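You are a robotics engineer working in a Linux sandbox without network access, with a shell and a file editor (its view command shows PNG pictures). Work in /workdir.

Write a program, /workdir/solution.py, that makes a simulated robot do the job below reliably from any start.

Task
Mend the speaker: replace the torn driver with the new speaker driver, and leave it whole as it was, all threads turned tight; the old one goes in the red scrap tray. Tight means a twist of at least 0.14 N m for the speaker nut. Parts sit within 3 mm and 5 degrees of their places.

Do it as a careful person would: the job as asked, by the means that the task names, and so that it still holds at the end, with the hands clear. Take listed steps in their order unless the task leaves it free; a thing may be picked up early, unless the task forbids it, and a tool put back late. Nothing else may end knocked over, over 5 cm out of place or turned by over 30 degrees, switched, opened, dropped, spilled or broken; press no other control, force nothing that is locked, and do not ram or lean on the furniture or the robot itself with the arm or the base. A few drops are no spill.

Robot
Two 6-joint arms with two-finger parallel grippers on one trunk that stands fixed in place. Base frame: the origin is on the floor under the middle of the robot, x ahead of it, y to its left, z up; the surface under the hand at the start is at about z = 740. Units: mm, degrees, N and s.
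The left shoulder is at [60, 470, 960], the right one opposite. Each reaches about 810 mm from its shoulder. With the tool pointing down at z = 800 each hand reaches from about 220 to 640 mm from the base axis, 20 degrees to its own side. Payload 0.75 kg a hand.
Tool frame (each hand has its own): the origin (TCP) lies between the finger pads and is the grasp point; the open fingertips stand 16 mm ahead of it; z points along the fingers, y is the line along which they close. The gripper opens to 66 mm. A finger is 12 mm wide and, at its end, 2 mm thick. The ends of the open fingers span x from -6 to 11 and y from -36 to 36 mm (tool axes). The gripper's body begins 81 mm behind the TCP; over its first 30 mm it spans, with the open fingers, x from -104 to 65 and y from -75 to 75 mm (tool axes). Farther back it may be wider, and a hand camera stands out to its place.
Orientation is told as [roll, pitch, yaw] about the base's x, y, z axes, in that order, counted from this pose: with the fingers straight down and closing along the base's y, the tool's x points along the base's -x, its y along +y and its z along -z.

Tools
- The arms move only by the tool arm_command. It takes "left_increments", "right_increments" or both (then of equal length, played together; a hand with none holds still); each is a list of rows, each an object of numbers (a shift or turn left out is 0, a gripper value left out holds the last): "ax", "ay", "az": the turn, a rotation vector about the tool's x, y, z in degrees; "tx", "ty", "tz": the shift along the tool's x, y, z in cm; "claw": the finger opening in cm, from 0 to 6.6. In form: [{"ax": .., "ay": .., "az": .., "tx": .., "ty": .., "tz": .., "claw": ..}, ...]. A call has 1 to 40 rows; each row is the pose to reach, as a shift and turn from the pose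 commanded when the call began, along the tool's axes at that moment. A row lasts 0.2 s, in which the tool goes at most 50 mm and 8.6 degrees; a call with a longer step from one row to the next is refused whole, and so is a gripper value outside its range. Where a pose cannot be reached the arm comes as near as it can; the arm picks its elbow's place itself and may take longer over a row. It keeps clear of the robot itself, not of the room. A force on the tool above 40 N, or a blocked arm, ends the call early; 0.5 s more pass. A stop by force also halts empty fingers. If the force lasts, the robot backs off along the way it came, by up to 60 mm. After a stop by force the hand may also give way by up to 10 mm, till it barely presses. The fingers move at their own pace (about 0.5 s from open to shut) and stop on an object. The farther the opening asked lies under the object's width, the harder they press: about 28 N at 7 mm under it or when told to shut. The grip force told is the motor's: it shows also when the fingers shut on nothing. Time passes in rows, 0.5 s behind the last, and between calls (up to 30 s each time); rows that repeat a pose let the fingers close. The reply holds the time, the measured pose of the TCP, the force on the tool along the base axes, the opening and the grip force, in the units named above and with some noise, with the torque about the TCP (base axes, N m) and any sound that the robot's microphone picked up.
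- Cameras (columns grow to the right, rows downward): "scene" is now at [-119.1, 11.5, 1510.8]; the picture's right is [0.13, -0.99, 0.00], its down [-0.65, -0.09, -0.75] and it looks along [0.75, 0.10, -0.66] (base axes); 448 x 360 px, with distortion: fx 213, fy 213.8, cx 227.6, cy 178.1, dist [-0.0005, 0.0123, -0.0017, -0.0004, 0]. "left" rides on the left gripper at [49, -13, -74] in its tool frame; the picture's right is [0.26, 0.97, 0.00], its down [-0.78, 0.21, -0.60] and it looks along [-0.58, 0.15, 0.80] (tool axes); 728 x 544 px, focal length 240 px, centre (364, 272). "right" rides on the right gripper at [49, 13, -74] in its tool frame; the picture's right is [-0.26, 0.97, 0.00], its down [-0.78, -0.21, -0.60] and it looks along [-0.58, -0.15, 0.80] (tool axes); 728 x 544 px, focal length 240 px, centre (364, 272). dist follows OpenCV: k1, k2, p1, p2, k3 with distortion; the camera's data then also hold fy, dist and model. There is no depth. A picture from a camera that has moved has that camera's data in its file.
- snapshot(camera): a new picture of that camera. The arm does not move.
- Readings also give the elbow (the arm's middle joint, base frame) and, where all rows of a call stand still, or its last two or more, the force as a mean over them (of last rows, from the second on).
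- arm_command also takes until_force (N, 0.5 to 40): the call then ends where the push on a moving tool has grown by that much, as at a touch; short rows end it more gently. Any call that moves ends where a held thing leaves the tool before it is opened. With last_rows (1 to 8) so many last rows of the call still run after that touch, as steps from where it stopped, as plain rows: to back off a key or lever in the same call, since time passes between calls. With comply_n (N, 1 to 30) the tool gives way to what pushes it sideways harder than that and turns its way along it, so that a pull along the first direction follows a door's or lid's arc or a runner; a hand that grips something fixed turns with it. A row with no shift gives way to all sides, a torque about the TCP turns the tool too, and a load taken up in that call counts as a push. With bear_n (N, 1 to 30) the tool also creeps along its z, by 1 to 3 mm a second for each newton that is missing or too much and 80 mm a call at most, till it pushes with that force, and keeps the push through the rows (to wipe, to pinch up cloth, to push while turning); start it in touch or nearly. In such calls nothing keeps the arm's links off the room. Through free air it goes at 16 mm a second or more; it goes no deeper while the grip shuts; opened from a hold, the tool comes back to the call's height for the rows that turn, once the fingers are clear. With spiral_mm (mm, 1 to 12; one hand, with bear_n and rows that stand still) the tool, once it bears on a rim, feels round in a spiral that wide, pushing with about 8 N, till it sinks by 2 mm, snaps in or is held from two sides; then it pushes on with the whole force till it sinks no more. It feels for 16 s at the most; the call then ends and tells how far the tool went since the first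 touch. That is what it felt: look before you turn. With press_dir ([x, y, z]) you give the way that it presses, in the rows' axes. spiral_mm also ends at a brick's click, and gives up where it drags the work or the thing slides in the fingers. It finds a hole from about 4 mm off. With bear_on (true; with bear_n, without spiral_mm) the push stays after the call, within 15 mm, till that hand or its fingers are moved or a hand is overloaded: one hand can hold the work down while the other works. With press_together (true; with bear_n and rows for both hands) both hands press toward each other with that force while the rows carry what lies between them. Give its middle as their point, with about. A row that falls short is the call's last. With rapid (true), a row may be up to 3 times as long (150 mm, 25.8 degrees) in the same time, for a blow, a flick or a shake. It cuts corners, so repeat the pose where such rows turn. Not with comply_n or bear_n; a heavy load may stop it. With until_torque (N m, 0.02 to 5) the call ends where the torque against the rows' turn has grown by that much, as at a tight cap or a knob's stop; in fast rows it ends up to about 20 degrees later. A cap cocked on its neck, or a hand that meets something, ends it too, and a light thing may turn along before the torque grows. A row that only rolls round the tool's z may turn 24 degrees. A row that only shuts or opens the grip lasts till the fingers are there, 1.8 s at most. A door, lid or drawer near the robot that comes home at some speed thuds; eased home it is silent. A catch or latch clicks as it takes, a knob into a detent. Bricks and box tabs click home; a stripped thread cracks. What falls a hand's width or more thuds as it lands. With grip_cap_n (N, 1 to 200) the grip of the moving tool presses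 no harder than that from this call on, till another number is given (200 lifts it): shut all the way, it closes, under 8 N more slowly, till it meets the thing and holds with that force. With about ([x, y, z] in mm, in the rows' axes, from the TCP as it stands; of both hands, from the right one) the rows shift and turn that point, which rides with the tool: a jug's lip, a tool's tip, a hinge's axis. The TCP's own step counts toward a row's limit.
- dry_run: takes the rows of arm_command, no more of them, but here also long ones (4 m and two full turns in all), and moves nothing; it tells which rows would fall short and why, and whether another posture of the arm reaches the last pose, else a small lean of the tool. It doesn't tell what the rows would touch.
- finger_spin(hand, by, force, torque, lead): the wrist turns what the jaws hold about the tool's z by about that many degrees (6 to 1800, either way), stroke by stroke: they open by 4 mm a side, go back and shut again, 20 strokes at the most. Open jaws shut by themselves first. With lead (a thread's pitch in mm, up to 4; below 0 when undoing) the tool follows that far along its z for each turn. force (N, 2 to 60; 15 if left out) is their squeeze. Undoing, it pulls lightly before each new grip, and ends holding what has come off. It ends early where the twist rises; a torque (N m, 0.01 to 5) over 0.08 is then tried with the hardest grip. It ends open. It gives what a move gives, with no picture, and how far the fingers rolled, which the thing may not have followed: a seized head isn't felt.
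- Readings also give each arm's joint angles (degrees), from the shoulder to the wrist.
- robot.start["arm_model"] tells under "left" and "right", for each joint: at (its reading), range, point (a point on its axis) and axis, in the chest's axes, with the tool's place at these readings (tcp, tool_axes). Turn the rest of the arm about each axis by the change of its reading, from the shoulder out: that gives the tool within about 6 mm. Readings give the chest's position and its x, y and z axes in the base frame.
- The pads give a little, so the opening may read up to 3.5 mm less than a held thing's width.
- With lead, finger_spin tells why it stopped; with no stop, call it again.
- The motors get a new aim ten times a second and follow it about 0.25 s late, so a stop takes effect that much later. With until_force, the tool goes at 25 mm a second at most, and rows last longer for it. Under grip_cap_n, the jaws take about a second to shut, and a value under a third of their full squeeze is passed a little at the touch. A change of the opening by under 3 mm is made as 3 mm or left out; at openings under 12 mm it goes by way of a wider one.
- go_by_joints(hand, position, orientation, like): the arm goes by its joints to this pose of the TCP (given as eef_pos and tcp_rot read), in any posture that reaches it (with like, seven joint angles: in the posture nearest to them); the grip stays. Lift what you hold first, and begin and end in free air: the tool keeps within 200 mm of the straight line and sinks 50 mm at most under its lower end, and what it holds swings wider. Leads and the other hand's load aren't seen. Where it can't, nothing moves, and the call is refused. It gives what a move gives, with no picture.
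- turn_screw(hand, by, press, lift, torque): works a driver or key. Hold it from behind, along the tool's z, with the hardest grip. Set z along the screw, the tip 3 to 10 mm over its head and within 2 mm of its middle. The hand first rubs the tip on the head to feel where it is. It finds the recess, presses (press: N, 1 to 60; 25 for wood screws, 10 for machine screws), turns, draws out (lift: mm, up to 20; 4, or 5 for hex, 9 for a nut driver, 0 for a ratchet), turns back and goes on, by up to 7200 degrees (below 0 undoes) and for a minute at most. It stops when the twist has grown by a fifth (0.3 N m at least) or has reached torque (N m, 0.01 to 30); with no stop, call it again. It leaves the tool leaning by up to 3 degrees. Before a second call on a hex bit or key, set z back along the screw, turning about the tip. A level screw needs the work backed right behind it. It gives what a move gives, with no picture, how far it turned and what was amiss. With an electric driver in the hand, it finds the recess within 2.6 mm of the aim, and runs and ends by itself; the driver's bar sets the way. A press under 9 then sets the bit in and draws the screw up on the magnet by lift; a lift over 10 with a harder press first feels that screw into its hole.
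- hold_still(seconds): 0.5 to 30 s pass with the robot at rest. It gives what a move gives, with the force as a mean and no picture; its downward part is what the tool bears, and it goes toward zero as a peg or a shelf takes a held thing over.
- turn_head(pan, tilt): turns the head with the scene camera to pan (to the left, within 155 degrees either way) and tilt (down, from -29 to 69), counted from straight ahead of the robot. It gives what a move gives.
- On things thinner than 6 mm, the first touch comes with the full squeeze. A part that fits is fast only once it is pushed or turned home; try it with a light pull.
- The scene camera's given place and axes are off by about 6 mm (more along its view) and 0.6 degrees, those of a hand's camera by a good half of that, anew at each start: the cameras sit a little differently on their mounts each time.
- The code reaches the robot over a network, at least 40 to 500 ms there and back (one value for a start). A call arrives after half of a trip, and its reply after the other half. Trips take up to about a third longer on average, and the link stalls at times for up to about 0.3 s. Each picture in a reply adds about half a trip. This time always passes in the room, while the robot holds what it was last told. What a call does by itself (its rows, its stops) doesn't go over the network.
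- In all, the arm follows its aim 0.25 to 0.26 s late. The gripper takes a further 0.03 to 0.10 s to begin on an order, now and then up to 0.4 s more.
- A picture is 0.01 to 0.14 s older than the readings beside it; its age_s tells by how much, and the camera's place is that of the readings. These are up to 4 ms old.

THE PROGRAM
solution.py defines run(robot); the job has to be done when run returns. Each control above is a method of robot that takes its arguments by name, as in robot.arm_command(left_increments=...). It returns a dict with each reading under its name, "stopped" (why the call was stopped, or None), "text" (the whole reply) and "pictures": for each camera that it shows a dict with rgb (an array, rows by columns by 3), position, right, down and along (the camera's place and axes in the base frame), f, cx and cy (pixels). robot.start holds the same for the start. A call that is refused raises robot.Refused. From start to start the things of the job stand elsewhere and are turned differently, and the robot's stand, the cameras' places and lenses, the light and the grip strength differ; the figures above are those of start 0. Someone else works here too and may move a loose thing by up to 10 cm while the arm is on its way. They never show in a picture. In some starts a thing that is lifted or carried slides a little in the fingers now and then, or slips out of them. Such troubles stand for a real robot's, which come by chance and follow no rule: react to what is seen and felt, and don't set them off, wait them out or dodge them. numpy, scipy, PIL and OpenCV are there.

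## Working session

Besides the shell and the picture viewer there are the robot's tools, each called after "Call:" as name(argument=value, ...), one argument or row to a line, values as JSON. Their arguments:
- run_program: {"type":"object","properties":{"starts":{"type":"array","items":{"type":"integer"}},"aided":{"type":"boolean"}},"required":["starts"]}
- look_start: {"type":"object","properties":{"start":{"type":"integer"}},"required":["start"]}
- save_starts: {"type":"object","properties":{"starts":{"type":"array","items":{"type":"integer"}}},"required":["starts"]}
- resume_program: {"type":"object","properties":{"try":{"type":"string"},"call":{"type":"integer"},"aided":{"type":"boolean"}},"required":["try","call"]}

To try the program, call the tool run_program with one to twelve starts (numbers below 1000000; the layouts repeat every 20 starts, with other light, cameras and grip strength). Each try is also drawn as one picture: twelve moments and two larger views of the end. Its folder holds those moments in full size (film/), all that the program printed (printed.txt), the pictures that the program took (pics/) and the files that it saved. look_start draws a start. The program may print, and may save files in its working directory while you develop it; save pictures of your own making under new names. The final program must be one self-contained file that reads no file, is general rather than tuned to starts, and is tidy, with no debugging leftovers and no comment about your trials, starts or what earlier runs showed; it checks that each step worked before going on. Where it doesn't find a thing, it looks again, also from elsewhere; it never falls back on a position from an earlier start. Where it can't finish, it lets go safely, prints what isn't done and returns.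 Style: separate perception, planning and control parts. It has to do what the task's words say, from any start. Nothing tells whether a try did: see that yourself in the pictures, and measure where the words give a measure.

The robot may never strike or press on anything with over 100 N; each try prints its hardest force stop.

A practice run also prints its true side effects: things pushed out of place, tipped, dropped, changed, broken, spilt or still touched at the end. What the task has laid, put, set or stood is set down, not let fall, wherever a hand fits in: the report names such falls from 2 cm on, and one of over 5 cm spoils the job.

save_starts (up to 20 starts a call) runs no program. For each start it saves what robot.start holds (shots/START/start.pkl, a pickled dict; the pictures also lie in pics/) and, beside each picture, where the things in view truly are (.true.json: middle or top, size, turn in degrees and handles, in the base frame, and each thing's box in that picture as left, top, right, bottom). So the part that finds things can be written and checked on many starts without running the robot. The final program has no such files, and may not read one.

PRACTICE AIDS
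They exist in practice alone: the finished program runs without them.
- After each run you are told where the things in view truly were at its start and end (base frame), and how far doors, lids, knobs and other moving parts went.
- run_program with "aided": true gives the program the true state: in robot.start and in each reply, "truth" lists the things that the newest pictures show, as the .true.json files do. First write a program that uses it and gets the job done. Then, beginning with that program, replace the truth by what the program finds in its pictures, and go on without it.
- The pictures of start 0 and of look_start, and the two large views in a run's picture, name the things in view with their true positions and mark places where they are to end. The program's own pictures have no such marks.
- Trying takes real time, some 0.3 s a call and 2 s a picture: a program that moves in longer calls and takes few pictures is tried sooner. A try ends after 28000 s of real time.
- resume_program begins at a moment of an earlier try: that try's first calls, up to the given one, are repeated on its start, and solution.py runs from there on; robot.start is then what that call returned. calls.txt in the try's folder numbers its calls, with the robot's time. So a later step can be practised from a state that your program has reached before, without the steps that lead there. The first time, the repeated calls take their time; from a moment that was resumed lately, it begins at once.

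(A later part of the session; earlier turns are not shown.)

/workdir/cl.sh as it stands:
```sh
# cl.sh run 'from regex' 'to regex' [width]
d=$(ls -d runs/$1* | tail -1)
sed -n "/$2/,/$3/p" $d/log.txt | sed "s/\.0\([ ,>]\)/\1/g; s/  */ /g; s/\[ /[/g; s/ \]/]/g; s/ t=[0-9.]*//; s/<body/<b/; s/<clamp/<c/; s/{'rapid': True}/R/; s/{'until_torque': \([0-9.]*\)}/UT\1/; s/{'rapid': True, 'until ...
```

View /workdir/pics/a.png

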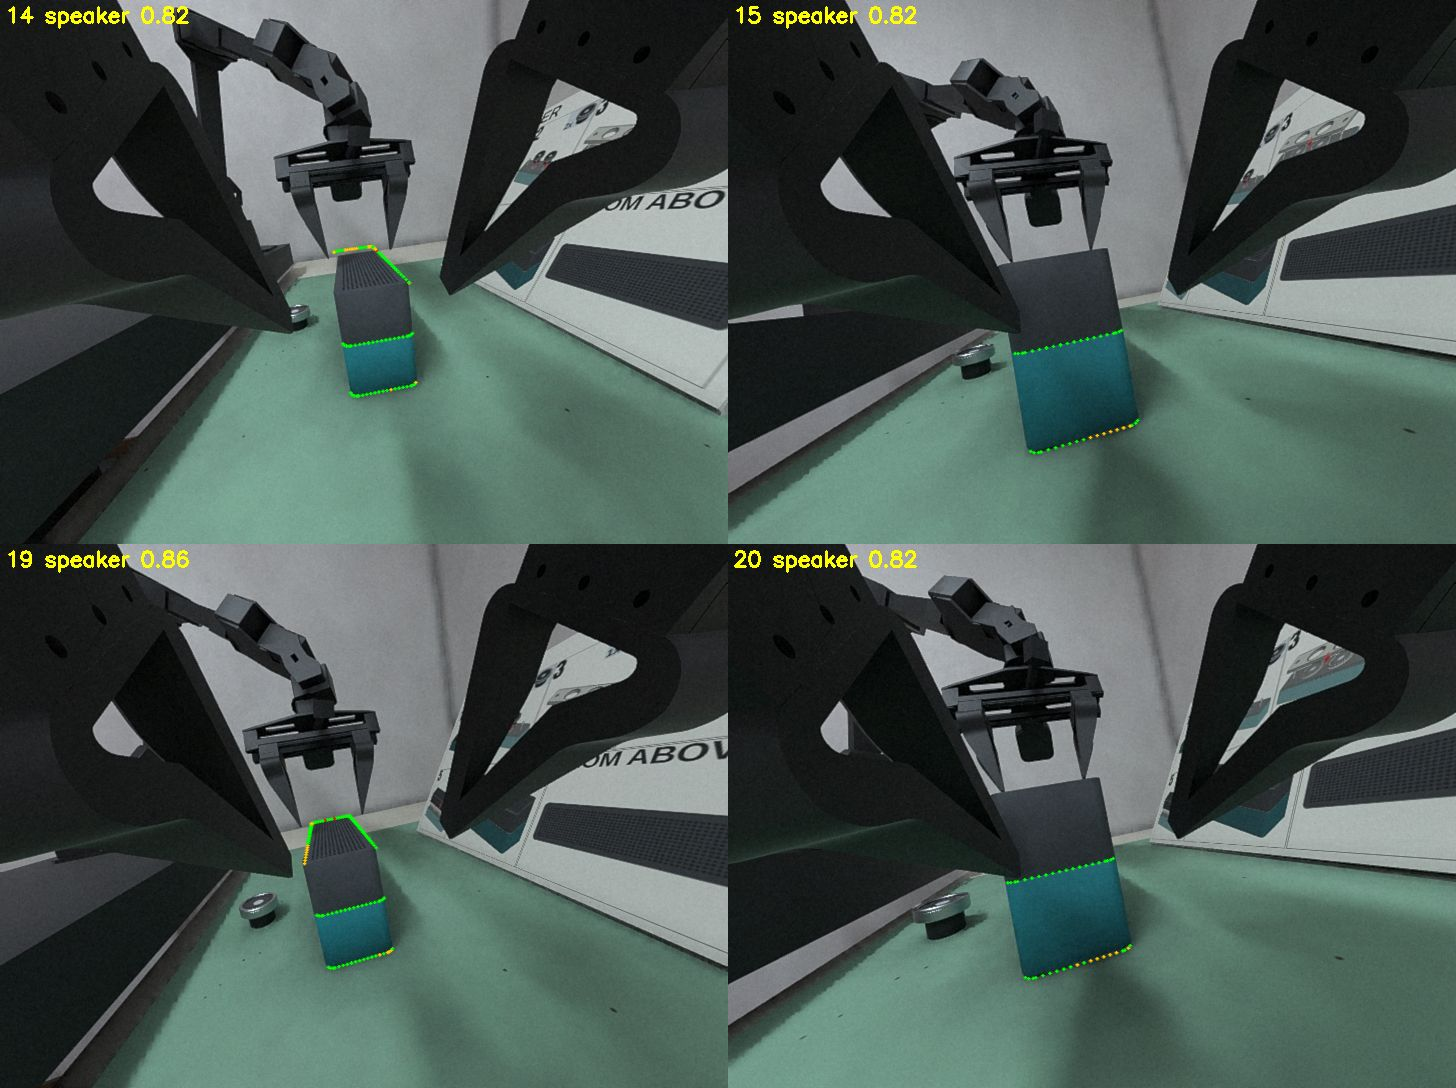

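```bash
cd /workdir && sh cl.sh 033_start78 'SEE 61 ' 'STEP 11' 330 | sed 's/lag=\[[^]]*\]//; s/T=\[[^]]*\]//' | head -70
```

```text
SEE 61 l clamp plate n=101 share=0.58 step [37.9 -55.9 7.9 -0.4 -0.7 -10.] surprise 10
TROUBLE the clamp plate is out of reach 
 l #311 n=11 p=[470.2 225.9 869.6] q6=-59  F=[-0.6 -1. 2.8]  w=65.9 g=0.2 <b 347 92 789 y-86 t0> <c 464 100 792 y-87 t27>
SEE 62 l grille n=92 share=0.65 step [-3.5 3.4 -0.6 -1.3 0.4 -0.3] surprise 14
 l #313 n=3 p=[464.3 203.7 817.7] q6=-57  F=[-5.2 4. 0.9]  w=65.9 g=0.2 <b 347 92 789 y-86 t0> <c 464 100 792 y-87 t27>
SEE 63 l grille n=64 share=0.86 step [-0.3 10.5 -1.9 0.5 0.8 -0.] surprise 340
 l #315 n=1 p=[469.9 211.1 819.9] q6=-58  F=[5.1 -3.7 -1.7]  w=65.9 g=0.2 <b 347 92 789 y-86 t0> <c 464 100 792 y-87 t27>
SEE 64 l grille n=66 share=0.76 step [-0.2 -2.4 -0.2 -0.7 0.5 0.1] surprise 14
 l #317 n=20 p=[466.2 211.4 813.7] q6=-58  F=[-2. 0.7 0.7]  w=65.9 g=0 <b 347 92 789 y-86 t0> <c 464 100 792 y-87 t27>
 l #318 n=19 p=[465.5 208.6 815.3] q6=-58  F=[2.1 -1.1 -1.4]  w=65.9 g=0.1 <b 347 92 789 y-86 t0> <c 464 100 792 y-87 t27>
 l #319 n=29 p=[465.5 207.7 776.8] q6=-58  F=[-0.1 0.5 -0.5]  w=65.9 g=0 <b 347 92 789 y-86 t0> <c 464 101 792 y-87 t27>
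 l #320 n=2 p=[465.2 208. 776.9] q6=-58  F=[1.3 -1.1 0.3]  w=55 g=32.8 <b 347 92 789 y-86 t0> <c 464 100 792 y-87 t26>
SEE 65 l grille n=66 share=0.88 held [-6.6 -0.3 1. 0.4 0.7 0.5]
 l #322 n=23 p=[465.3 208.6 789.9] q6=-58  F=[0.9 -0.7 -2.3]  w=55 g=33.3 <b 347 92 789 y-86 t0> <c 465 88 796 y-88 t30>
 l #323 n=13 p=[470.9 313.6 793.5] q6=-70  F=[1.7 0.1 1.6]  w=55 g=33.1 <b 347 92 789 y-86 t0> <c 468 104 754 y-90 t0>
SEE 66 l grille n=66 share=0.94 held [-0.4 0.1 0.1 -0.1 0.1 -0.]
 l #325 n=7 p=[471.4 311.8 777.3] q6=-70  F=[-1.5 1.3 7.]  w=55 g=32.6 <b 347 92 789 y-86 t0> <c 468 104 754 y-90 t0>
 l #326 n=3 p=[471.4 311.8 777.3] q6=-70  F=[-3.6 3. 10.3]  w=55 g=32.4 <b 347 92 789 y-86 t0> <c 468 104 754 y-90 t0>
 l #327 n=2 p=[469.3 312.1 774.2] q6=-70  F=[-0.5 0.8 -1.3]  w=65.9 g=0.1 <b 347 92 789 y-86 t0> <c 468 104 754 y-90 t0>
 l #328 n=6 p=[467.2 312.3 818.9] q6=-70  F=[0.1 0.6 -3.]  w=65.9 g=0.1 <b 347 92 789 y-86 t0> <c 468 104 754 y-90 t0>
 l #329 n=40 p=[475.7 68.2 851.4] q6=123  F=[2. -0.9 2.6]  w=65.9 g=0.1 <b 347 92 789 y-86 t0> <c 468 104 754 y-90 t0>
 l #330 n=1 p=[475.7 67.8 834.7] q6=123  F=[1.4 -1.5 1.4]  w=65.9 g=0 <b 347 92 789 y-86 t0> <c 468 104 754 y-90 t0>
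SEE 67 l clamp plate n=208 share=1.00 step [-9. 7.2 -2.8 0.8 0.5 9.8] surprise 170
 l #332 n=4 p=[472.6 103.1 780.9] q6=131  F=[8. -6.7 -1.9]  w=62.1 g=0 <b 347 92 789 y-86 t0> <c 468 104 754 y-90 t0>
SEE 68 l clamp plate n=196 share=0.99 step [-0.3 0.1 -0.2 0.3 -0.2 -0.1] surprise 1
 l #334 n=19 p=[468.3 106.7 779.4] q6=131  F=[-3.4 2.5 -1.5]  w=62.1 g=0.1 <b 347 92 789 y-86 t0> <c 468 104 754 y-90 t0>
 l #335 n=20 p=[472.3 102.5 783.4] q6=130  F=[4.5 -4.9 -0.3]  w=62.1 g=0 <b 347 92 789 y-86 t0> <c 468 104 754 y-90 t0>
 l #336 n=23 p=[471.5 103.2 767.4] q6=131  F=[3.2 -3.4 0.1]  w=62.1 g=0 <b 347 92 789 y-86 t0> <c 468 104 754 y-90 t0>
 l #337 n=2 p=[470.8 103.4 767.7] q6=130  F=[-0.5 1.4 0.3]  w=45.1 g=32.8 <b 347 92 789 y-86 t0> <c 467 105 755 y-90 t0>
SEE 69 l clamp plate n=184 share=1.00 held [-1.4 0. -0.2 -0.1 -0.3 0.1]
 l #339 n=23 p=[470.5 103.3 780.6] q6=131  F=[6.8 -5.1 -1.9]  w=45.1 g=33.6 <b 347 92 789 y-86 t0> <c 467 105 768 y-90 t0>
 l #340 n=7 p=[446.6 97.1 856.3] q6=137  F=[1.8 -2.6 1.4]  w=45.1 g=33.3 <b 347 92 789 y-86 t0> <c 443 98 844 y-86 t1>
SEE 70 l clamp plate n=184 share=0.82 held [0.2 0. -0.1 0.1 0.2 -0.]
SEE 71 l speaker n=118 share=0.76 step [1.1 -1.7 1.6 -0.4 0.9 -0.2] surprise 7
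 l #342 n=2 p=[423.2 94.9 856.] q6=139  F=[6.2 -6.3 -2.]  w=45.1 g=33.4 <b 347 92 789 y-86 t0> <c 420 96 844 y-86 t1>
 l #343 n=19 p=[421.8 93.8 855.5] q6=139  F=[-0.3 0. -1.3]  w=45.1 g=33 <b 347 92 789 y-86 t0> <c 418 95 843 y-86 t1>
SEE 72 l clamp plate n=184 share=0.92 held [0. 0. 0. -0. -0. 0.]
SEE 73 l speaker n=96 share=0.84 step [-0.2 -0.5 1.4 -0.2 0.7 -0.] surprise 4
 l #345 n=7 p=[351.2 88.9 856.] q6=146  F=[1. 0.7 1.5]  w=45.1 g=33.1 <b 347 92 789 y-86 t0> <c 347 90 844 y-86 t1>
 l #346 n=19 p=[351.8 90.7 851.8] q6=146  F=[1.2 -1.7 -1.2]  w=45.1 g=33.1 <b 347 92 789 y-86 t0> <c 348 92 839 y-86 t0>
 l #347 n=19 p=[351.3 89. 854.3] q6=145  F=[-2.3 2.3 -1.2]  w=45.1 g=32.4 <b 347 92 789 y-86 t0> <c 347 90 842 y-86 t1>
 l #348 n=21 p=[350.6 91.3 840.1] q6=145  F=[0.4 -0.2 -2.6]  w=45.1 g=32.9 <b 347 92 789 y-86 t0> <c 346 92 828 y-86 t1>
STAGE 18 (0, 0) [-1.1 2. 11.7 0.6 0.5 -0.1] [0.4 -0.2 -2.6] true [0.1 1. 12.5] yaw -86 tilt 1 body [347, 92, 789.0] -86 0
 l #349 n=20 p=[350.4 90.8 829.] q6=145  F=[1.9 -2.3 -2.]  w=45.1 g=33.2 <b 347 91 789 y-86 t0> <c 346 92 816 y-86 t1>
STAGE 6 (0, 0) [-1.3 1.5 0.6 0.5 0.6 0.] [1.9 -2.3 -2.] true [1.1 0.9 0.5] yaw -86 tilt 1 body [347, 91, 789.0] -86 0
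 l #350 n=10 p=[351.6 90. 828.] q6=145  F=[-1.3 2.4 3.5]  w=45.1 g=33 <b 347 91 789 y-86 t0> <c 347 91 816 y-86 t1>
 l #351 n=2 p=[350.8 89.2 828.2] q6=145  F=[1.5 -1.3 -0.8]  w=62.1 g=0 <b 347 91 789 y-86 t0> <c 347 91 815 y-86 t0>
 l #352 n=3 p=[350.1 90.2 848.6] q6=145  F=[-0.6 0.8 -3.8]  w=62.1 g=0.1 <b 347 91 789 y-86 t0> <c 347 91 815 y-86 t0>
 l #353 n=1 p=[351.5 91.5 857.] q6=145  F=[-0.7 0.2 -3.3]  w=65.9 g=0.1 <b 347 91 789 y-86 t0> <c 347 91 815 y-86 t0>
SEE 74 l speaker n=135 share=0.96 step [-0.2 -0.3 -0.4 0.2 -0.2 0.1] surprise 1
SEE 75 l clamp plate n=135 share=0.96 part [0. -0.1 -0.2 -0.7 -0.1 -0.]
==== STEP 11 screwing the first nut on call 354 real 1112 cpu 99
```

```bash
cd /workdir && ls && wc -l src/* && cat src/44_mechanic*
```

```text
__pycache__
b.sh
cl.sh
dev
final.sh
lg.sh
lg2.sh
pics
runs
shots
sl.sh
solution.py
src
src_bak1
src_bak2
src_bak3
src_bak4
start0
    81 src/05_debug.py
   206 src/10_geometry.py
   114 src/20_camera.py
   111 src/22_parts.py
    87 src/23_kit.py
   207 src/24_fit.py
   104 src/26_survey.py
   133 src/28_sight.py
   228 src/30_plan.py
   275 src/40_control.py
   206 src/44_mechanic.py
   546 src/48_repair.py
  2298 total


# =============================================================================
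# Control: finding, taking and setting down
# =============================================================================

PARKING = {"left": tool_pose((340, 470, 1000)), "right": tool_pose((340, -470, 1000))}
HEAD_TURNS = [(8, 41), (-12, 46), (28, 46), (8, 58)]
TOUR = {"left": [(x, y) for x in (300, 440, 560) for y in (420, 150)],
        "right": [(x, y) for x in (300, 440, 560) for y in (-340, -110)]}


class Mechanic:
    """The two hands, guided by the cameras."""

    def __init__(self, robot):
        self.link, self.kit = Link(robot), Kit()
        self.left, self.right = self.hands = [Hand(self.link, side) for side in ("left", "right")]
        self.left.partner, self.right.partner = self.right, self.left
        self.survey = Survey(self.hands, self.kit.things)
        self.sight = Sight(self.link, self.survey, self.kit)
        self.bench = None

    def nearest(self, point):
        return min(self.hands, key=lambda hand: np.linalg.norm(point - hand.chain.shoulder))

    def cross(self, hand, goal, opening=None):
        """Goes to a pose, over the things that stand in the way."""
        start = hand.pose
        floor = BOARD if hand.held is self.kit.speaker else BOARD + DRIVER_HEIGHT
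        height = max(floor, skyline(self.kit, start.p, goal.p)) + hand.hang + 14
        rise, descent = ([pose.raised(height - pose.p[2])] * int(pose.p[2] < height - 2) for pose in (start, goal))
        corners = rise + gateway(self.kit, hand, start, goal, height) + descent
        direct = np.linalg.norm((goal.p - start.p)[:2]) < 6
        hand.move(*([] if direct else map(hand.within_reach, corners)), goal, opening=opening)

    def park(self, hand):
        if np.linalg.norm(hand.pose.p - PARKING[hand.side].p) > 40:
            self.cross(hand, PARKING[hand.side])

    def travel(self, hand, goal, opening=None):
        """Goes to a pose, with the other hand out of the way."""
        self.park(hand.partner)
        self.cross(hand, goal, opening)

    def glance(self, hand, thing, rise=160.0, spin=0.0, radius=150.0):
        """Looks for a thing from high over its place."""
        self.travel(hand, viewpoint(hand, thing.pose.p + UP * thing.height / 2, rise, spin), None if hand.held else OPEN)
        return self.sight.look(hand, thing, radius)

    def locate(self, thing, level=BOARD):
        """Finds a thing afresh: near its last place, else in the scene camera's pictures, else on a tour with the hands."""
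        if thing.pose is not None:
            hand, last = self.nearest(thing.pose.p), thing.pose
            for rise, spin in ((160, 0), (200, 90), (200, -90)):
                self.survey.place(thing, last, 30.0)
                if self.glance(hand, thing, rise, spin):
                    return
        for pan, tilt in HEAD_TURNS if thing.width > 30 else ():
            for hand in self.hands:
                self.park(hand)
            self.link.call("turn_head", pan=pan, tilt=tilt)
            if self.sight.spot(self.sight.overview(), thing, level) and self.glance(self.nearest(thing.pose.p), thing):
                return
        for hand in self.hands:
            for x, y in TOUR[hand.side]:
                self.survey.place(thing, Pose.level((x, y, level), 90.0), 30.0)
                if self.glance(hand, thing, 200.0, radius=200.0):
                    return
        thing.pose = None
        raise Trouble(f"the {thing.name} was not found")

    def search(self, thing, place):
        """Finds a thing that has got away at this place: on the speaker, or round about."""
        kit, hand = self.kit, self.left
        kit.set_seated(thing, False)
        if thing.seat and kit.speaker.solid.gaps(kit.speaker.pose, [*place.p[:2], BOARD]) < thing.half[1] + 40:
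            self.survey.loosen(kit.speaker, 3.0)
            for x, rise in ((-30, 170), (20, 200)):
                self.travel(hand, kit.speaker.pose @ tool_pose((x, 0, rise)), OPEN)
                view = self.sight.view(hand)
                self.sight.observe(hand, view, kit.speaker, 0)
                pose = self.sight.lodged(hand, view, thing, anywhere=True)
                if pose:
                    return kit.lodge(thing, pose)
        level = self.bench.level(place.p)
        self.survey.place(thing, Pose.level([*place.p[:2], level], place.yaw), 30.0)
        self.locate(thing, level)

    def check(self, hand, thing):
        """Looks at a thing from where the hand is; if it does not show, searches it and breaks off the step."""
        if not self.sight.look(hand, thing):
            self.locate(thing, thing.pose.p[2])
            raise Trouble(f"the {thing.name} was not where it had been")

    def hover(self, hand, thing, grip):
        """Brings the open fingers over a thing, to right above this grip on it."""
        kit = self.kit
        anchor = thing if thing.pose else kit.speaker
        clear = thing.height - grip.p[2] + FINGERTIP + 9
        planned = kit.where(thing) @ grip
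        back = 0 if anchor.round else 30 * unit(planned.R[:, 0] * [1, 1, 0])
        self.survey.loosen(anchor, 1.0)
        self.travel(hand, hand.within_reach(planned.raised(clear + 50).shifted(back)), OPEN)
        self.check(hand, anchor)
        for _ in range(3):
            goal = kit.where(thing) @ grip
            if np.abs(planned.step_to(goal)).max() > 35:
                raise Trouble(f"the {anchor.name} has been moved")
            hand.move(goal.raised(clear), opening=opening_for(thing))
            self.check(hand, anchor)
            if np.abs(goal.step_to(kit.where(thing) @ grip)).max() < 6:
                return hand.settle((kit.where(thing) @ grip).raised(clear))
        raise Trouble(f"the {anchor.name} does not keep its place")

    def close_on(self, hand, thing, grip):
        """Lowers the hovering hand and shuts the fingers on a thing."""
        place = self.kit.where(thing)
        hand.settle(place @ grip, 2.5, 5.0)
        hand.grip(0)
        if not -5 < hand.opening - thing.width < 3:
            self.let_go(hand, thing)
            raise Trouble(f"the fingers did not get the {thing.name}")
        hand.held, hand.hold = thing, gripped_pose(thing, hand.pose.inverse() @ place)

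    def let_go(self, hand, thing):
        """Opens the fingers and draws them up, clear of a thing."""
        hand.held, hand.lift = None, 0.0
        hand.send([hand.q] * 2, opening_for(thing))
        hand.reach(hand.pose.raised(thing.height - thing.tip_z + 14), pace=10.0)

    def take_up(self, hand, rise):
        """Looks how the gripped thing lies in the fingers, and lifts it off its place."""
        thing, start = hand.held, hand.pose
        self.sight.inspect(hand, self.sight.view(hand), standing=True)
        if thing.pose is None:
            self.kit.set_seated(thing, False)
            self.survey.loosen(self.kit.speaker, 1.5)
        thing.pose = None
        hand.lift = thing.weight
        hand.glide(hand.within_reach(start.raised(rise)), 4.0)
        if hand.pose.p[2] < start.p[2] + rise / 2:
            raise Trouble(f"the {thing.name} did not come up")

    def pick(self, carry):
        hand, thing = carry.hand, carry.thing
        self.hover(hand, thing, carry.grip)
        self.close_on(hand, thing, carry.grip)
        hand.hold = hand.hold @ Pose.level((0, 0, 0), -carry.spin)
        self.take_up(hand, 14.0 if thing.pose else 26.0)

    def put(self, hand, target):
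        """Sets the held thing down at a target."""
        thing = hand.held
        self.travel(hand, (target @ hand.hold.inverse()).raised(14))
        self.sight.inspect(hand, self.sight.view(hand))
        hand.reach((target @ hand.hold.inverse()).raised(-4), pace=4.0)
        hand.bear(-1.5)
        self.survey.place(thing, Pose.level([*(hand.pose @ hand.hold).p[:2], target.p[2]], target.yaw), 2.0, hand)
        self.let_go(hand, thing)

    def shift(self, hand, thing, target):
        """Takes a thing to a target with this hand."""
        if hand.held is not thing:
            self.pick(plan_carry(self.kit, hand, thing, target))
        self.put(hand, target)

    def hand_on(self, thing, taker, near, footprints=()):
        """Puts a thing on a free place near a point, where the taker can pick it up."""
        plan = plan_handing(self.bench, self.hands, thing, taker, near, footprints)
        if plan is None:
            raise Hemmed(thing)
        self.shift(plan[0], thing, plan[1])

    def fetch(self, hand, thing, target, into_speaker=False):
        """Gets a thing into a hand, gripped so that it can go to a target; first moves it within reach if need be."""
        if hand.held is thing:
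            return
        if hand.partner.held is not thing and self.kit.where(thing) is None:
            self.locate(thing)
        if hand.partner.held is thing or plan_carry(self.kit, hand, thing, target, into_speaker) is None:
            self.hand_on(thing, hand, RELAY_PLACE)
        carry = plan_carry(self.kit, hand, thing, target, into_speaker)
        if carry is None:
            raise Hemmed(thing)
        self.pick(carry)

    def free_hands(self):
        """After a trouble, eases both hands off whatever they touch; loose things stay in the fingers."""
        for hand in self.hands:
            if hand.held and hand.held.seated:
                hand.held = None
            hand.lift = hand.held.weight if hand.held else 0.0
            clear = 105 if hand.held is None else 20 if hand.held is self.kit.speaker else STUD_TOP + 8
            if hand.pose.p[2] - hand.hang < BOARD + clear:
                hand.send([hand.q + hand.sag(hand.q)] * 2, None if hand.held else min(OPEN, max(hand.opening, 22) + 16))
                hand.move(hand.within_reach(hand.pose.raised(30)), pace=15.0)

    def lay_down(self, footprints=()):
        """Puts whatever the hands hold on free places nearby."""
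        for hand in self.hands:
            if hand.held:
                place = self.bench.place(hand.held, hand.pose.p[:2], lambda pose: can_put(self.kit, hand, hand.held, pose), footprints)
                if place is None:
                    raise Trouble(f"there is no place within reach for the {hand.held.name}")
                self.put(hand, place)
```

```bash
cd /workdir && cat src/48_repair*
```

```text
# =============================================================================
# Control: the steps of the repair
# =============================================================================

STROKE = (-135.0, 135.0)        # the last joint's angles between which a nut is turned; rising undoes it
SNUG, TIGHT = 0.09, 0.18        # twists, in N m, at which a nut has met the plate and is safely tight
SHORT = 0.5                     # how far over the plate brisk turning ends
HOP = 8.0                       # how far the open fingers rise off the plate before they turn back
FEELING = 5.0                   # the push with which a part feels for its seat
STRAY = [40, 55, 9, 9, 9, 18]   # how far the speaker may shift and turn from the work place
NUDGES = [(0, 0), (2, 0), (-2, 0), (0, 2), (0, -2)]


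class Repair(Mechanic):
    """Each step brings the speaker one stage on, checks that, and may be called again after a trouble."""

    def __init__(self, robot):
        super().__init__(robot)
        self.home = self.work = None
        self.on_bench = False       # is the speaker to stay at the work place?
        self.leads = {}             # how far each kind of spin has to aim off
        self.drags = []             # the twists read while the nuts turned freely

    def take_stock(self):
        kit = self.kit
        wanted = ((kit.speaker, BOARD), (kit.spare, BOARD), (kit.tray, TABLE))
        for hand in self.hands:
            self.park(hand)
        view = self.sight.overview()
        for thing, level in wanted:
            self.sight.spot(view, thing, level)
        for thing, level in wanted[:2]:
            self.locate(thing, level)
        self.bench = Bench(view, kit)
        self.work = self.bench.work_place()

    def bring_spare(self, blocked=()):
        """Moves the new driver if it lies on these footprints or, if there is room for it nearer, too far off."""
        spare = self.kit.spare
        if spare.pose is None or touches(spare, blocked) or not can_take(self.kit, self.left, spare, spare.pose):
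            plan = plan_handing(self.bench, self.hands, spare, self.left, (spare.pose or self.work).p[:2], blocked)
            if plan:
                self.shift(plan[0], spare, plan[1])
        if spare.pose is None or touches(spare, blocked):
            raise Trouble("the new driver is in the way")

    def carry_speaker(self, target):
        speaker = self.kit.speaker
        able = (hand for hand in self.hands if hand.held is speaker
                or hand.partner.held is not speaker and can_put(self.kit, hand, speaker, target))
        hand = next(able, None)
        if hand is None:
            raise Trouble("the speaker is out of reach")
        self.shift(hand, speaker, target)
        hand.move(hand.pose.raised(50))
        self.check(hand, speaker)

    def bring_speaker(self):
        speaker = self.kit.speaker
        if speaker.pose:
            self.survey.face(speaker, self.work.yaw)
            self.home = self.home or speaker.pose
            self.bring_spare(work_footprints(self.kit, self.work))
        self.carry_speaker(self.work)
        self.on_bench = True

    def keep_speaker(self):
        """Brings the speaker back to the work place if it has strayed from there."""
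        speaker = self.kit.speaker
        if self.work and speaker.pose is None and not any(hand.held is speaker for hand in self.hands):
            self.locate(speaker)
        if self.on_bench and (speaker.pose is None or (np.abs(self.work.step_to(speaker.pose)) > STRAY).any()):
            if speaker.pose:
                self.lay_down(work_footprints(self.kit, self.work))
            self.work = self.bench.work_place(self.kit.footprints(speaker))
            self.carry_speaker(self.work)

    def make_way(self, thing):
        """Moves what stands next to a thing that the fingers cannot get round."""
        kit = self.kit
        other = neighbour(kit, thing)
        if other is kit.speaker and self.on_bench:
            self.work = self.bench.work_place(kit.footprints(other) + berth(thing), lambda pose: can_work(kit, self.left, pose))
            self.carry_speaker(self.work)
        elif other and other is not kit.speaker:
            self.hand_on(other, self.left, other.pose.p[:2], berth(thing))
        else:
            self.locate(thing, thing.pose.p[2])

    def return_speaker(self):
        self.on_bench = False
        self.carry_speaker(self.home)

    def set_aside(self, part, offset):
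        """Puts a part that has come off on a free place, near one given in the speaker's frame."""
        if part.perch or any(hand.held is part for hand in self.hands):
            self.hand_on(part, self.left, self.kit.speaker.pose.apply([*offset, 0])[:2])

    def remove_grille(self):
        if self.kit.grille.seated:
            self.pull_grille()
        self.set_aside(self.kit.grille, (0, -110))

    def pull_grille(self):
        """The right hand holds the speaker down by its end, while the left pulls harder and harder."""
        kit, left, right = self.kit, self.left, self.right
        holding, pulling = tool_pose((-48, 0, 29), 0, 55), grip_pose(kit.grille, 0, -22)
        before = holding @ Pose((0, 0, -80))
        self.hover(left, kit.grille, pulling)
        self.cross(right, kit.speaker.pose @ tool_pose((-165, 0, 135), 0, 45), OPEN)
        self.check(right, kit.speaker)
        right.move(kit.speaker.pose @ before)
        self.sight.look(right, kit.speaker, 0)
        right.settle(kit.speaker.pose @ before)
        try:
            right.reach(kit.speaker.pose @ holding, pace=10.0)
            right.grip(0)
            right.bear(-8.0)
            if abs(right.opening - kit.speaker.width) > 4:
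                raise Trouble("the fingers did not get the speaker")
            self.close_on(left, kit.grille, pulling)
            start = left.pose
            for pull in np.arange(5.0, 34.0, 2.0):
                if -right.lift < min(pull + 2, 24) and right.force[2] < 28:
                    right.bear(max(right.lift - 6, -25))
                left.bear(pull, 2)
                if not self.link.latched or left.pose.p[2] > start.p[2] + 9:
                    break
            else:
                self.let_go(left, kit.grille)
                raise Trouble("the grille did not come off")
            kit.set_seated(kit.grille, False)
            self.link.latched = False
            left.lift = kit.grille.weight
            left.glide(start.raised(52), 8.0)
        finally:
            right.bear(0.0)
            right.grip(OPEN)
            right.reach(kit.speaker.pose @ before, kit.speaker.pose @ before.shifted((-40, 0, 40)), pace=15.0)
            self.survey.loosen(kit.speaker, 3.0)
        self.park(right)

    def nut_centre(self, nut):
        """Where the pads belong on the nut that is between them."""
        return np.r_[self.left.pads[:2], (self.kit.where(nut) @ grip_pose(nut)).p[2]]

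    def check_pinch(self, nut):
        hand = self.left
        if not -3 < hand.opening - nut.width < 3 or abs(hand.pads[2] - self.nut_centre(nut)[2]) > 5:
            self.leave_nut(nut)
            raise Trouble("the fingers did not hold the nut")

    def whirl(self, kind, centre, angle, **options):
        """Spins the tool round a point, aiming off by what spins of this kind have missed it by."""
        hand, lead = self.left, self.leads.get(kind, np.zeros(3))
        free = hand.spin(centre + lead, angle, **options)
        if free:
            self.leads[kind] = np.clip(lead + 0.6 * (centre - hand.pads) * [1, 1, hand.opening > 30], -7, 7)
        return free

    def regrip(self, nut, angle):
        """Takes a new grip on a nut, with the last joint at this angle.

        A grip across the last one brings the nut to the middle of the pads.
        """
        hand, centre = self.left, self.nut_centre(nut)
        hand.lift = 0.0
        rising = hand.led([hand.over(centre + UP * HOP * share, hand.q[5]) for share in (0.5, 1.0)])
        hand.send([hand.over(centre, hand.q[5])] * 2 + rising, nut.width + 22)
        for hop in (HOP, 0.0, 0.0):
            self.whirl((nut, "open", round((angle - hand.q[5]) / 200)), centre, angle, hop=hop)
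            note("   XERR", (hand.pose.local(centre) - [PAD, 0, 0]).round(1))  # DBG
            if (np.abs(hand.pose.local(centre) - [PAD, 0, 0]) < [1.8, 4.0, 2.5]).all():
                break
        hand.grip(0)
        self.check_pinch(nut)

    def screw(self, nut, by, pace=None, rest=0, **options):
        """Turns the gripped nut out (or in) by this many degrees, briskly or at a pace; False if it grew stiff."""
        hand, start, centre = self.left, self.left.q[5], self.nut_centre(nut)
        hand.lift = -3.0 if pace else -2.0 * (by < 0)
        free = (hand.roll(centre, start + by, pace, rest, **options) if pace else
                self.whirl((nut, "shut", round(by / 200)), centre, start + by, **options))
        nut.proud = float(np.clip(nut.proud + PITCH * (hand.q[5] - start) / 360, -0.5, THREAD))
        note("   proud", round(nut.proud, 2), "twist", round(hand.twist, 2))  # DBG
        self.check_pinch(nut)
        return free

    def pinch_nut(self, nut):
        """Lowers the fingers round a nut on its stud and grips it twice, crosswise."""
        hand = self.left
        self.hover(hand, nut, grip_pose(nut))
        hand.glide(self.kit.where(nut) @ grip_pose(nut), 4.0, 8)
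        hand.grip(0)
        self.check_pinch(nut)
        self.regrip(nut, hand.q[5] - np.copysign(90, hand.q[5]))

    def follow_nut(self, nut):
        """The speaker has gone along with the gripped nut, and may have turned round it."""
        speaker, centre = self.kit.speaker, self.nut_centre(nut)
        speaker.pose = speaker.pose.shifted((centre - self.kit.where(nut).p) * [1, 1, 0])
        self.survey.swing(speaker, centre, 8.0)
        self.survey.loosen(speaker, 2.0)

    def leave_nut(self, nut):
        self.follow_nut(nut)
        self.let_go(self.left, nut)

    def comes_up(self):
        """Tries with a light pull whether the gripped nut is free; if not, the hand eases off again."""
        hand, start = self.left, self.left.pose
        for lift in (4.0, 6.5):
            hand.glide(start, lift=lift)
            rise, pull = hand.pose.p[2] - start.p[2], -hand.force[2]
            note("PULL", round(rise, 1), hand.force)  # DBG
            if rise > max(2.2, 1.7 * pull - 1.2):
                return True
            if pull > 2.6:
                break
        hand.glide(start, calming=6, lift=0.0)
        return False

    def take_nut(self, nut):
        self.follow_nut(nut)
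        self.left.held, self.left.hold = nut, grip_pose(nut).inverse()
        self.take_up(self.left, 22.0)

    def undo_nut(self, nut):
        """A nut that has left its thread may bind on the stud, so the turning ends soon after that."""
        stroke = STROKE[1] - STROKE[0]
        self.pinch_nut(nut)
        self.screw(nut, np.clip(STROKE[1] - self.left.q[5], 30, 90), 6.0)
        for _ in range(16):
            remaining = (THREAD + 0.25 - nut.proud) * 360 / PITCH
            self.regrip(nut, STROKE[0])
            if remaining > stroke:
                self.screw(nut, stroke)
                continue
            for by in (remaining, stroke - remaining):
                self.screw(nut, by, until_torque=SNUG + 0.03)
                if self.comes_up():
                    return self.take_nut(nut)
        self.leave_nut(nut)
        raise Trouble("a nut did not come free")

    def remove_nut(self, nut):
        if nut.seated:
            self.undo_nut(nut)
            self.check(self.left, self.kit.speaker)
        self.set_aside(nut, (nut.seat.p[0], 88))

    def remove_plate(self):
        plate = self.kit.plate
        if plate.seated:
            self.pick(Carry(self.left, plate, grip_pose(plate), None))
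        self.set_aside(plate, (200, -60))

    def find_torn(self):
        kit, hand = self.kit, self.left
        for x, rise in ((-20, 130), (0, 110), (-40, 150), (20, 120)):
            self.travel(hand, kit.speaker.pose @ tool_pose((x, 0, rise)), OPEN)
            view = self.sight.view(hand)
            well = self.sight.observe(hand, view, kit.speaker) and self.sight.torn_well(hand, view)
            if well:
                return kit.set_well(well)
        raise Trouble("the torn driver was not found")

    def scrap_torn(self):
        kit, hand = self.kit, self.right
        if not hand.held:
            self.locate(kit.tray, TABLE)
        self.fetch(hand, kit.torn, kit.tray.pose.raised(TRAY_FLOOR))
        self.survey.loosen(kit.tray, 2.0)
        self.travel(hand, kit.tray.pose.raised(TRAY_FLOOR + 90) @ hand.hold.inverse())
        self.check(hand, kit.tray)
        self.put(hand, kit.tray.pose.raised(TRAY_FLOOR))
        hand.move(hand.within_reach(hand.pose.raised(45)), opening=OPEN)
        self.check(hand, kit.torn)
        if np.linalg.norm((kit.torn.pose.p - kit.tray.pose.p)[:2]) > 25:
            raise Trouble("the torn driver does not lie in the tray")

    def align(self, part, rise):
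        """Looks at the speaker and the held part together; returns the tool's pose with the part seated."""
        kit, hand = self.kit, self.left

        def goal():
            return kit.speaker.pose @ part.seat.raised(part.proud) @ hand.hold.inverse()

        self.survey.loosen(kit.speaker, 1.0)
        side = np.copysign(1, kit.speaker.pose.local(hand.pose.p)[1])
        flank = kit.speaker.half[1] + part.half[1]
        asides = (0, 0) if part.round else side * (flank + np.array((23, 5) if side > 0 else (48, 20)))
        for second, aside in enumerate(asides):
            spot = hand.within_reach(goal().raised(rise).shifted(kit.speaker.pose.R[:, 1] * aside))
            if np.linalg.norm(spot.p - hand.pose.p) < 45 and hand.pose.p[2] > spot.p[2] - 6:
                hand.move(spot)
            else:
                self.travel(hand, spot)
            if second or part.round:
                hand.glide(spot, 8.0)
            view = self.sight.view(hand)
            if self.sight.inspect(hand, view) and hand.overlap < 3.5 and not part.round:
                self.lay_down()
                raise Trouble(f"the {part.name} has slid to the fingertips")
            if not self.sight.observe(hand, view, kit.speaker) and not second:
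                self.locate(kit.speaker)
                raise Trouble("the speaker was not where it had been")
        return goal()

    def feel_in(self, part, goal, ledge):
        """Presses the held part on a ledge over its seat, here and round about, till it sinks past it."""
        hand = self.left
        for nudge in NUDGES:
            hand.lift = part.weight
            hand.glide(goal.shifted(self.kit.speaker.pose.R @ [*nudge, ledge + 1]), 2.5, 6, part.weight - FEELING)
            note("STAGE", ledge, nudge, goal.step_to(hand.pose).round(1), hand.force, truth_now(self, part))  # DBG
            if hand.pose.p[2] < goal.p[2] + ledge - min(3.0, 0.55 * ledge):
                return True
        return False

    def insert(self, part, ledges):
        """Lowers the held part onto its seat; ledges are the heights over it at which it may catch."""
        hand = self.left
        clear = max(ledges[0], STUD_TOP - part.seat.p[2] - part.proud) + 8
        for _ in range(3):
            goal = self.align(part, clear)
            if not part.round:
                hand.move(hand.pose.raised(12), goal.raised(clear + 12), goal.raised(clear), pace=20.0)
            hand.settle(goal.raised(ledges[0] + 6))
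            if all(self.feel_in(part, goal, ledge) for ledge in ledges):
                return hand.glide(goal, 2.5, 6)
            hand.lift = part.weight
            hand.glide(goal.raised(clear), 4.0, 8)
        raise Trouble(f"the {part.name} did not go onto its seat")

    def fit(self, part, ledges):
        """Takes a part from the board and lowers it into its place in the speaker."""
        self.fetch(self.left, part, self.kit.speaker.pose @ part.seat.raised(part.proud), True)
        self.insert(part, ledges)

    def leave(self, part):
        self.kit.set_seated(part, True)
        self.survey.loosen(self.kit.speaker, 1.5)
        self.let_go(self.left, part)

    def confirm(self, part):
        """Looks whether a part sits in its place in the speaker."""
        kit, hand, seat = self.kit, self.left, self.kit.where(part)
        for rise, back in ((30, 0), (55, -25)):
            self.travel(hand, seat @ grip_pose(part).shifted((back, 0, rise)), OPEN)
            view = self.sight.view(hand)
            pose = self.sight.observe(hand, view, kit.speaker) and self.sight.lodged(hand, view, part)
            if pose:
                kit.lodge(part, pose)
                break
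        else:
            self.search(part, seat)
        if not part.seated:
            raise Trouble(f"the {part.name} does not sit in its place")

    def fit_spare(self):
        spare = self.kit.spare
        if not spare.seated:
            self.fit(spare, (DECK - DRIVER_SEAT, 6))
            self.leave(spare)
        self.confirm(spare)

    def fit_plate(self):
        plate = self.kit.plate
        if not plate.seated:
            self.fit(plate, (STUD_TOP - PLATE_SEAT, 6))
            self.leave(plate)
        self.confirm(plate)

    def start_nut(self, nut):
        """Sets a nut on its stud and turns it in till it holds."""
        hand = self.left
        nut.proud = THREAD
        self.fit(nut, (STUD_TOP - NUT_SEAT - THREAD,))
        start = hand.q[5]
        hand.lift = -2.0
        hand.spin(hand.pads, STROKE[0])
        if self.comes_up():
            raise Trouble("a nut did not catch its thread")
        self.kit.set_seated(nut, True)
        nut.proud -= PITCH * (start - STROKE[0]) / 360
        hand.held = None

    def run_down(self, nut):
        """Turns a nut in briskly, till it stands just short of the plate."""
        self.pinch_nut(nut) if nut.seated else self.start_nut(nut)
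        for _ in range(14):
            if nut.proud < SHORT + 0.05:
                break
            self.regrip(nut, STROKE[1])
            if self.screw(nut, max(STROKE[0] - STROKE[1], (SHORT - nut.proud) * 360 / PITCH), until_torque=SNUG + 0.03):
                self.drags.append(self.left.twist)
            elif nut.proud < SHORT + 1:
                break

    def place_nut(self, nut):
        """The plate would tip under one nut alone, so the first one is left just short of it."""
        self.run_down(nut)
        self.leave_nut(nut)

    def wring(self, nut):
        """Turns the gripped nut on in small steps, reading the twist after each; returns the greatest."""
        drag, twists, peak, stiff = np.clip(np.median(self.drags or [0.08]), 0.04, 0.14), [], 0.0, 0
        while peak < TIGHT and stiff < 11 and self.left.q[5] > STROKE[0] - 20:
            self.screw(nut, -5.0, 3.0, 4)
            twists.append(self.left.twist - drag)
            peak = max(peak, sum(twists[-3:]) / 3)
            stiff += peak > SNUG
            if len(twists) > 7 and peak < SNUG / 2:
                break
        note("WRING", round(drag, 3), np.round(twists, 2), round(peak, 3))  # DBG
        return peak

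    def tighten_nut(self, nut):
        self.run_down(nut)
        wanted = TIGHT
        for _ in range(9):
            self.regrip(nut, STROKE[1])
            if not self.screw(nut, -190, 6.0, until_torque=SNUG):
                peak = self.wring(nut)
                if peak >= wanted:
                    print(f"A nut is turned tight with {peak:.2f} N m.")
                    return self.leave_nut(nut)
                wanted = max(wanted - 0.015 * (peak > SNUG), 0.15)
        if self.comes_up():
            self.take_nut(nut)
        else:
            self.leave_nut(nut)
        raise Trouble("a nut did not grow tight")

    def press_home(self, hand):
        """Pushes harder and harder, till the grille snaps in."""
        start = hand.pose
        for push in np.arange(6.0, 36.0, 2.0):
            if self.link.latched or hand.force[2] > 34.5 or hand.pose.p[2] < start.p[2] - 9:
                break
            hand.bear(-push, 2)
        hand.bear(0.0)

    def latch_grille(self):
        """If the grille sits loose on the speaker, presses on it with the fingertips."""
        if self.link.latched:
            return
        speaker = self.kit.speaker
        carry = next(filter(None, (plan_carry(self.kit, hand, speaker, speaker.pose) for hand in self.hands)), None)
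        if carry is None:
            raise Trouble("the speaker is out of reach")
        hand = carry.hand
        self.hover(hand, speaker, carry.grip)
        hand.grip(20.0)
        top = (speaker.pose @ carry.grip).raised(speaker.height - speaker.tip_z)
        hand.glide(top, 2.5, 6, -FEELING)
        self.press_home(hand)
        hand.reach(hand.within_reach(top.raised(25)))
        if not self.link.latched:
            raise Trouble("the grille did not snap in")

    def fit_grille(self):
        grille = self.kit.grille
        if not grille.seated:
            self.fit(grille, (STUD_TOP - SEAM, NUT_SEAT - SEAM, PLATE_SEAT - SEAM))
            self.press_home(self.left)
            self.leave(grille)
        self.confirm(grille)
        self.latch_grille()

    def stand_back(self):
        for hand in self.hands:
            self.park(hand)

    def recover(self, trouble):
        """Makes the hands and the notes on the things fit for another go at a step."""
        self.free_hands()
        if isinstance(trouble, Slipped):
            self.search(trouble.thing, trouble.place)
        elif isinstance(trouble, Hemmed) and trouble.thing.pose:
            self.make_way(trouble.thing)

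    def give_up(self):
        """Sets down what the hands hold and draws them back, as far as that can be done."""
        for action in (self.free_hands, self.lay_down, self.stand_back):
            try:
                action()
            except Exception as trouble:
                print(f"While letting go, {trouble}.")


def steps(repair):
    first, second = repair.kit.nuts
    return [("finding the speaker and the new driver", repair.take_stock),
            ("bringing the speaker within reach of both hands", repair.bring_speaker),
            ("taking the grille off", repair.remove_grille),
            ("bringing the new driver within reach", repair.bring_spare),
            ("taking the first nut off", lambda: repair.remove_nut(first)),
            ("taking the second nut off", lambda: repair.remove_nut(second)),
            ("taking the clamp plate off", repair.remove_plate),
            ("finding the torn driver", repair.find_torn),
            ("putting the torn driver in the scrap tray", repair.scrap_torn),
            ("fitting the new driver", repair.fit_spare),
            ("fitting the clamp plate", repair.fit_plate),
            ("screwing the first nut on", lambda: repair.place_nut(first)),
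            ("screwing the second nut on and tight", lambda: repair.tighten_nut(second)),
            ("screwing the first nut tight", lambda: repair.tighten_nut(first)),
            ("pressing the grille on", repair.fit_grille),
            ("putting the speaker back", repair.return_speaker),
            ("making sure that the grille is latched", repair.latch_grille),
            ("drawing the hands back", repair.stand_back)]


def attempt(repair, step, tries=8):
    """Does a step, again after each trouble; returns the last trouble if it never worked."""
    trouble = None
    for _ in range(tries):
        try:
            if trouble:
                repair.recover(trouble)
            repair.keep_speaker()
            step()
            return None
        except Exception as caught:     # whatever went wrong, the hands must still let go safely
            trouble = caught
            note("TROUBLE", caught, "" if isinstance(caught, Trouble) else traceback.format_exc())  # DBG
    return trouble


def run(robot):
    robot = Counted(robot)  # DBG
    repair = Repair(robot)
    first, repair = restore(robot, repair)  # DBG
    todo = steps(repair)
    for index, (name, step) in enumerate(todo):
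        if not checkpoint(index, first, name, repair):  # DBG
            continue  # DBG
        trouble = attempt(repair, step)
        if trouble:
            repair.give_up()
            print(f"Stopped, as {trouble}. Not done: " + "; ".join(name for name, _ in todo[index:]) + ".")
            return
    print("The speaker is mended and the torn driver lies in the scrap tray.")
```

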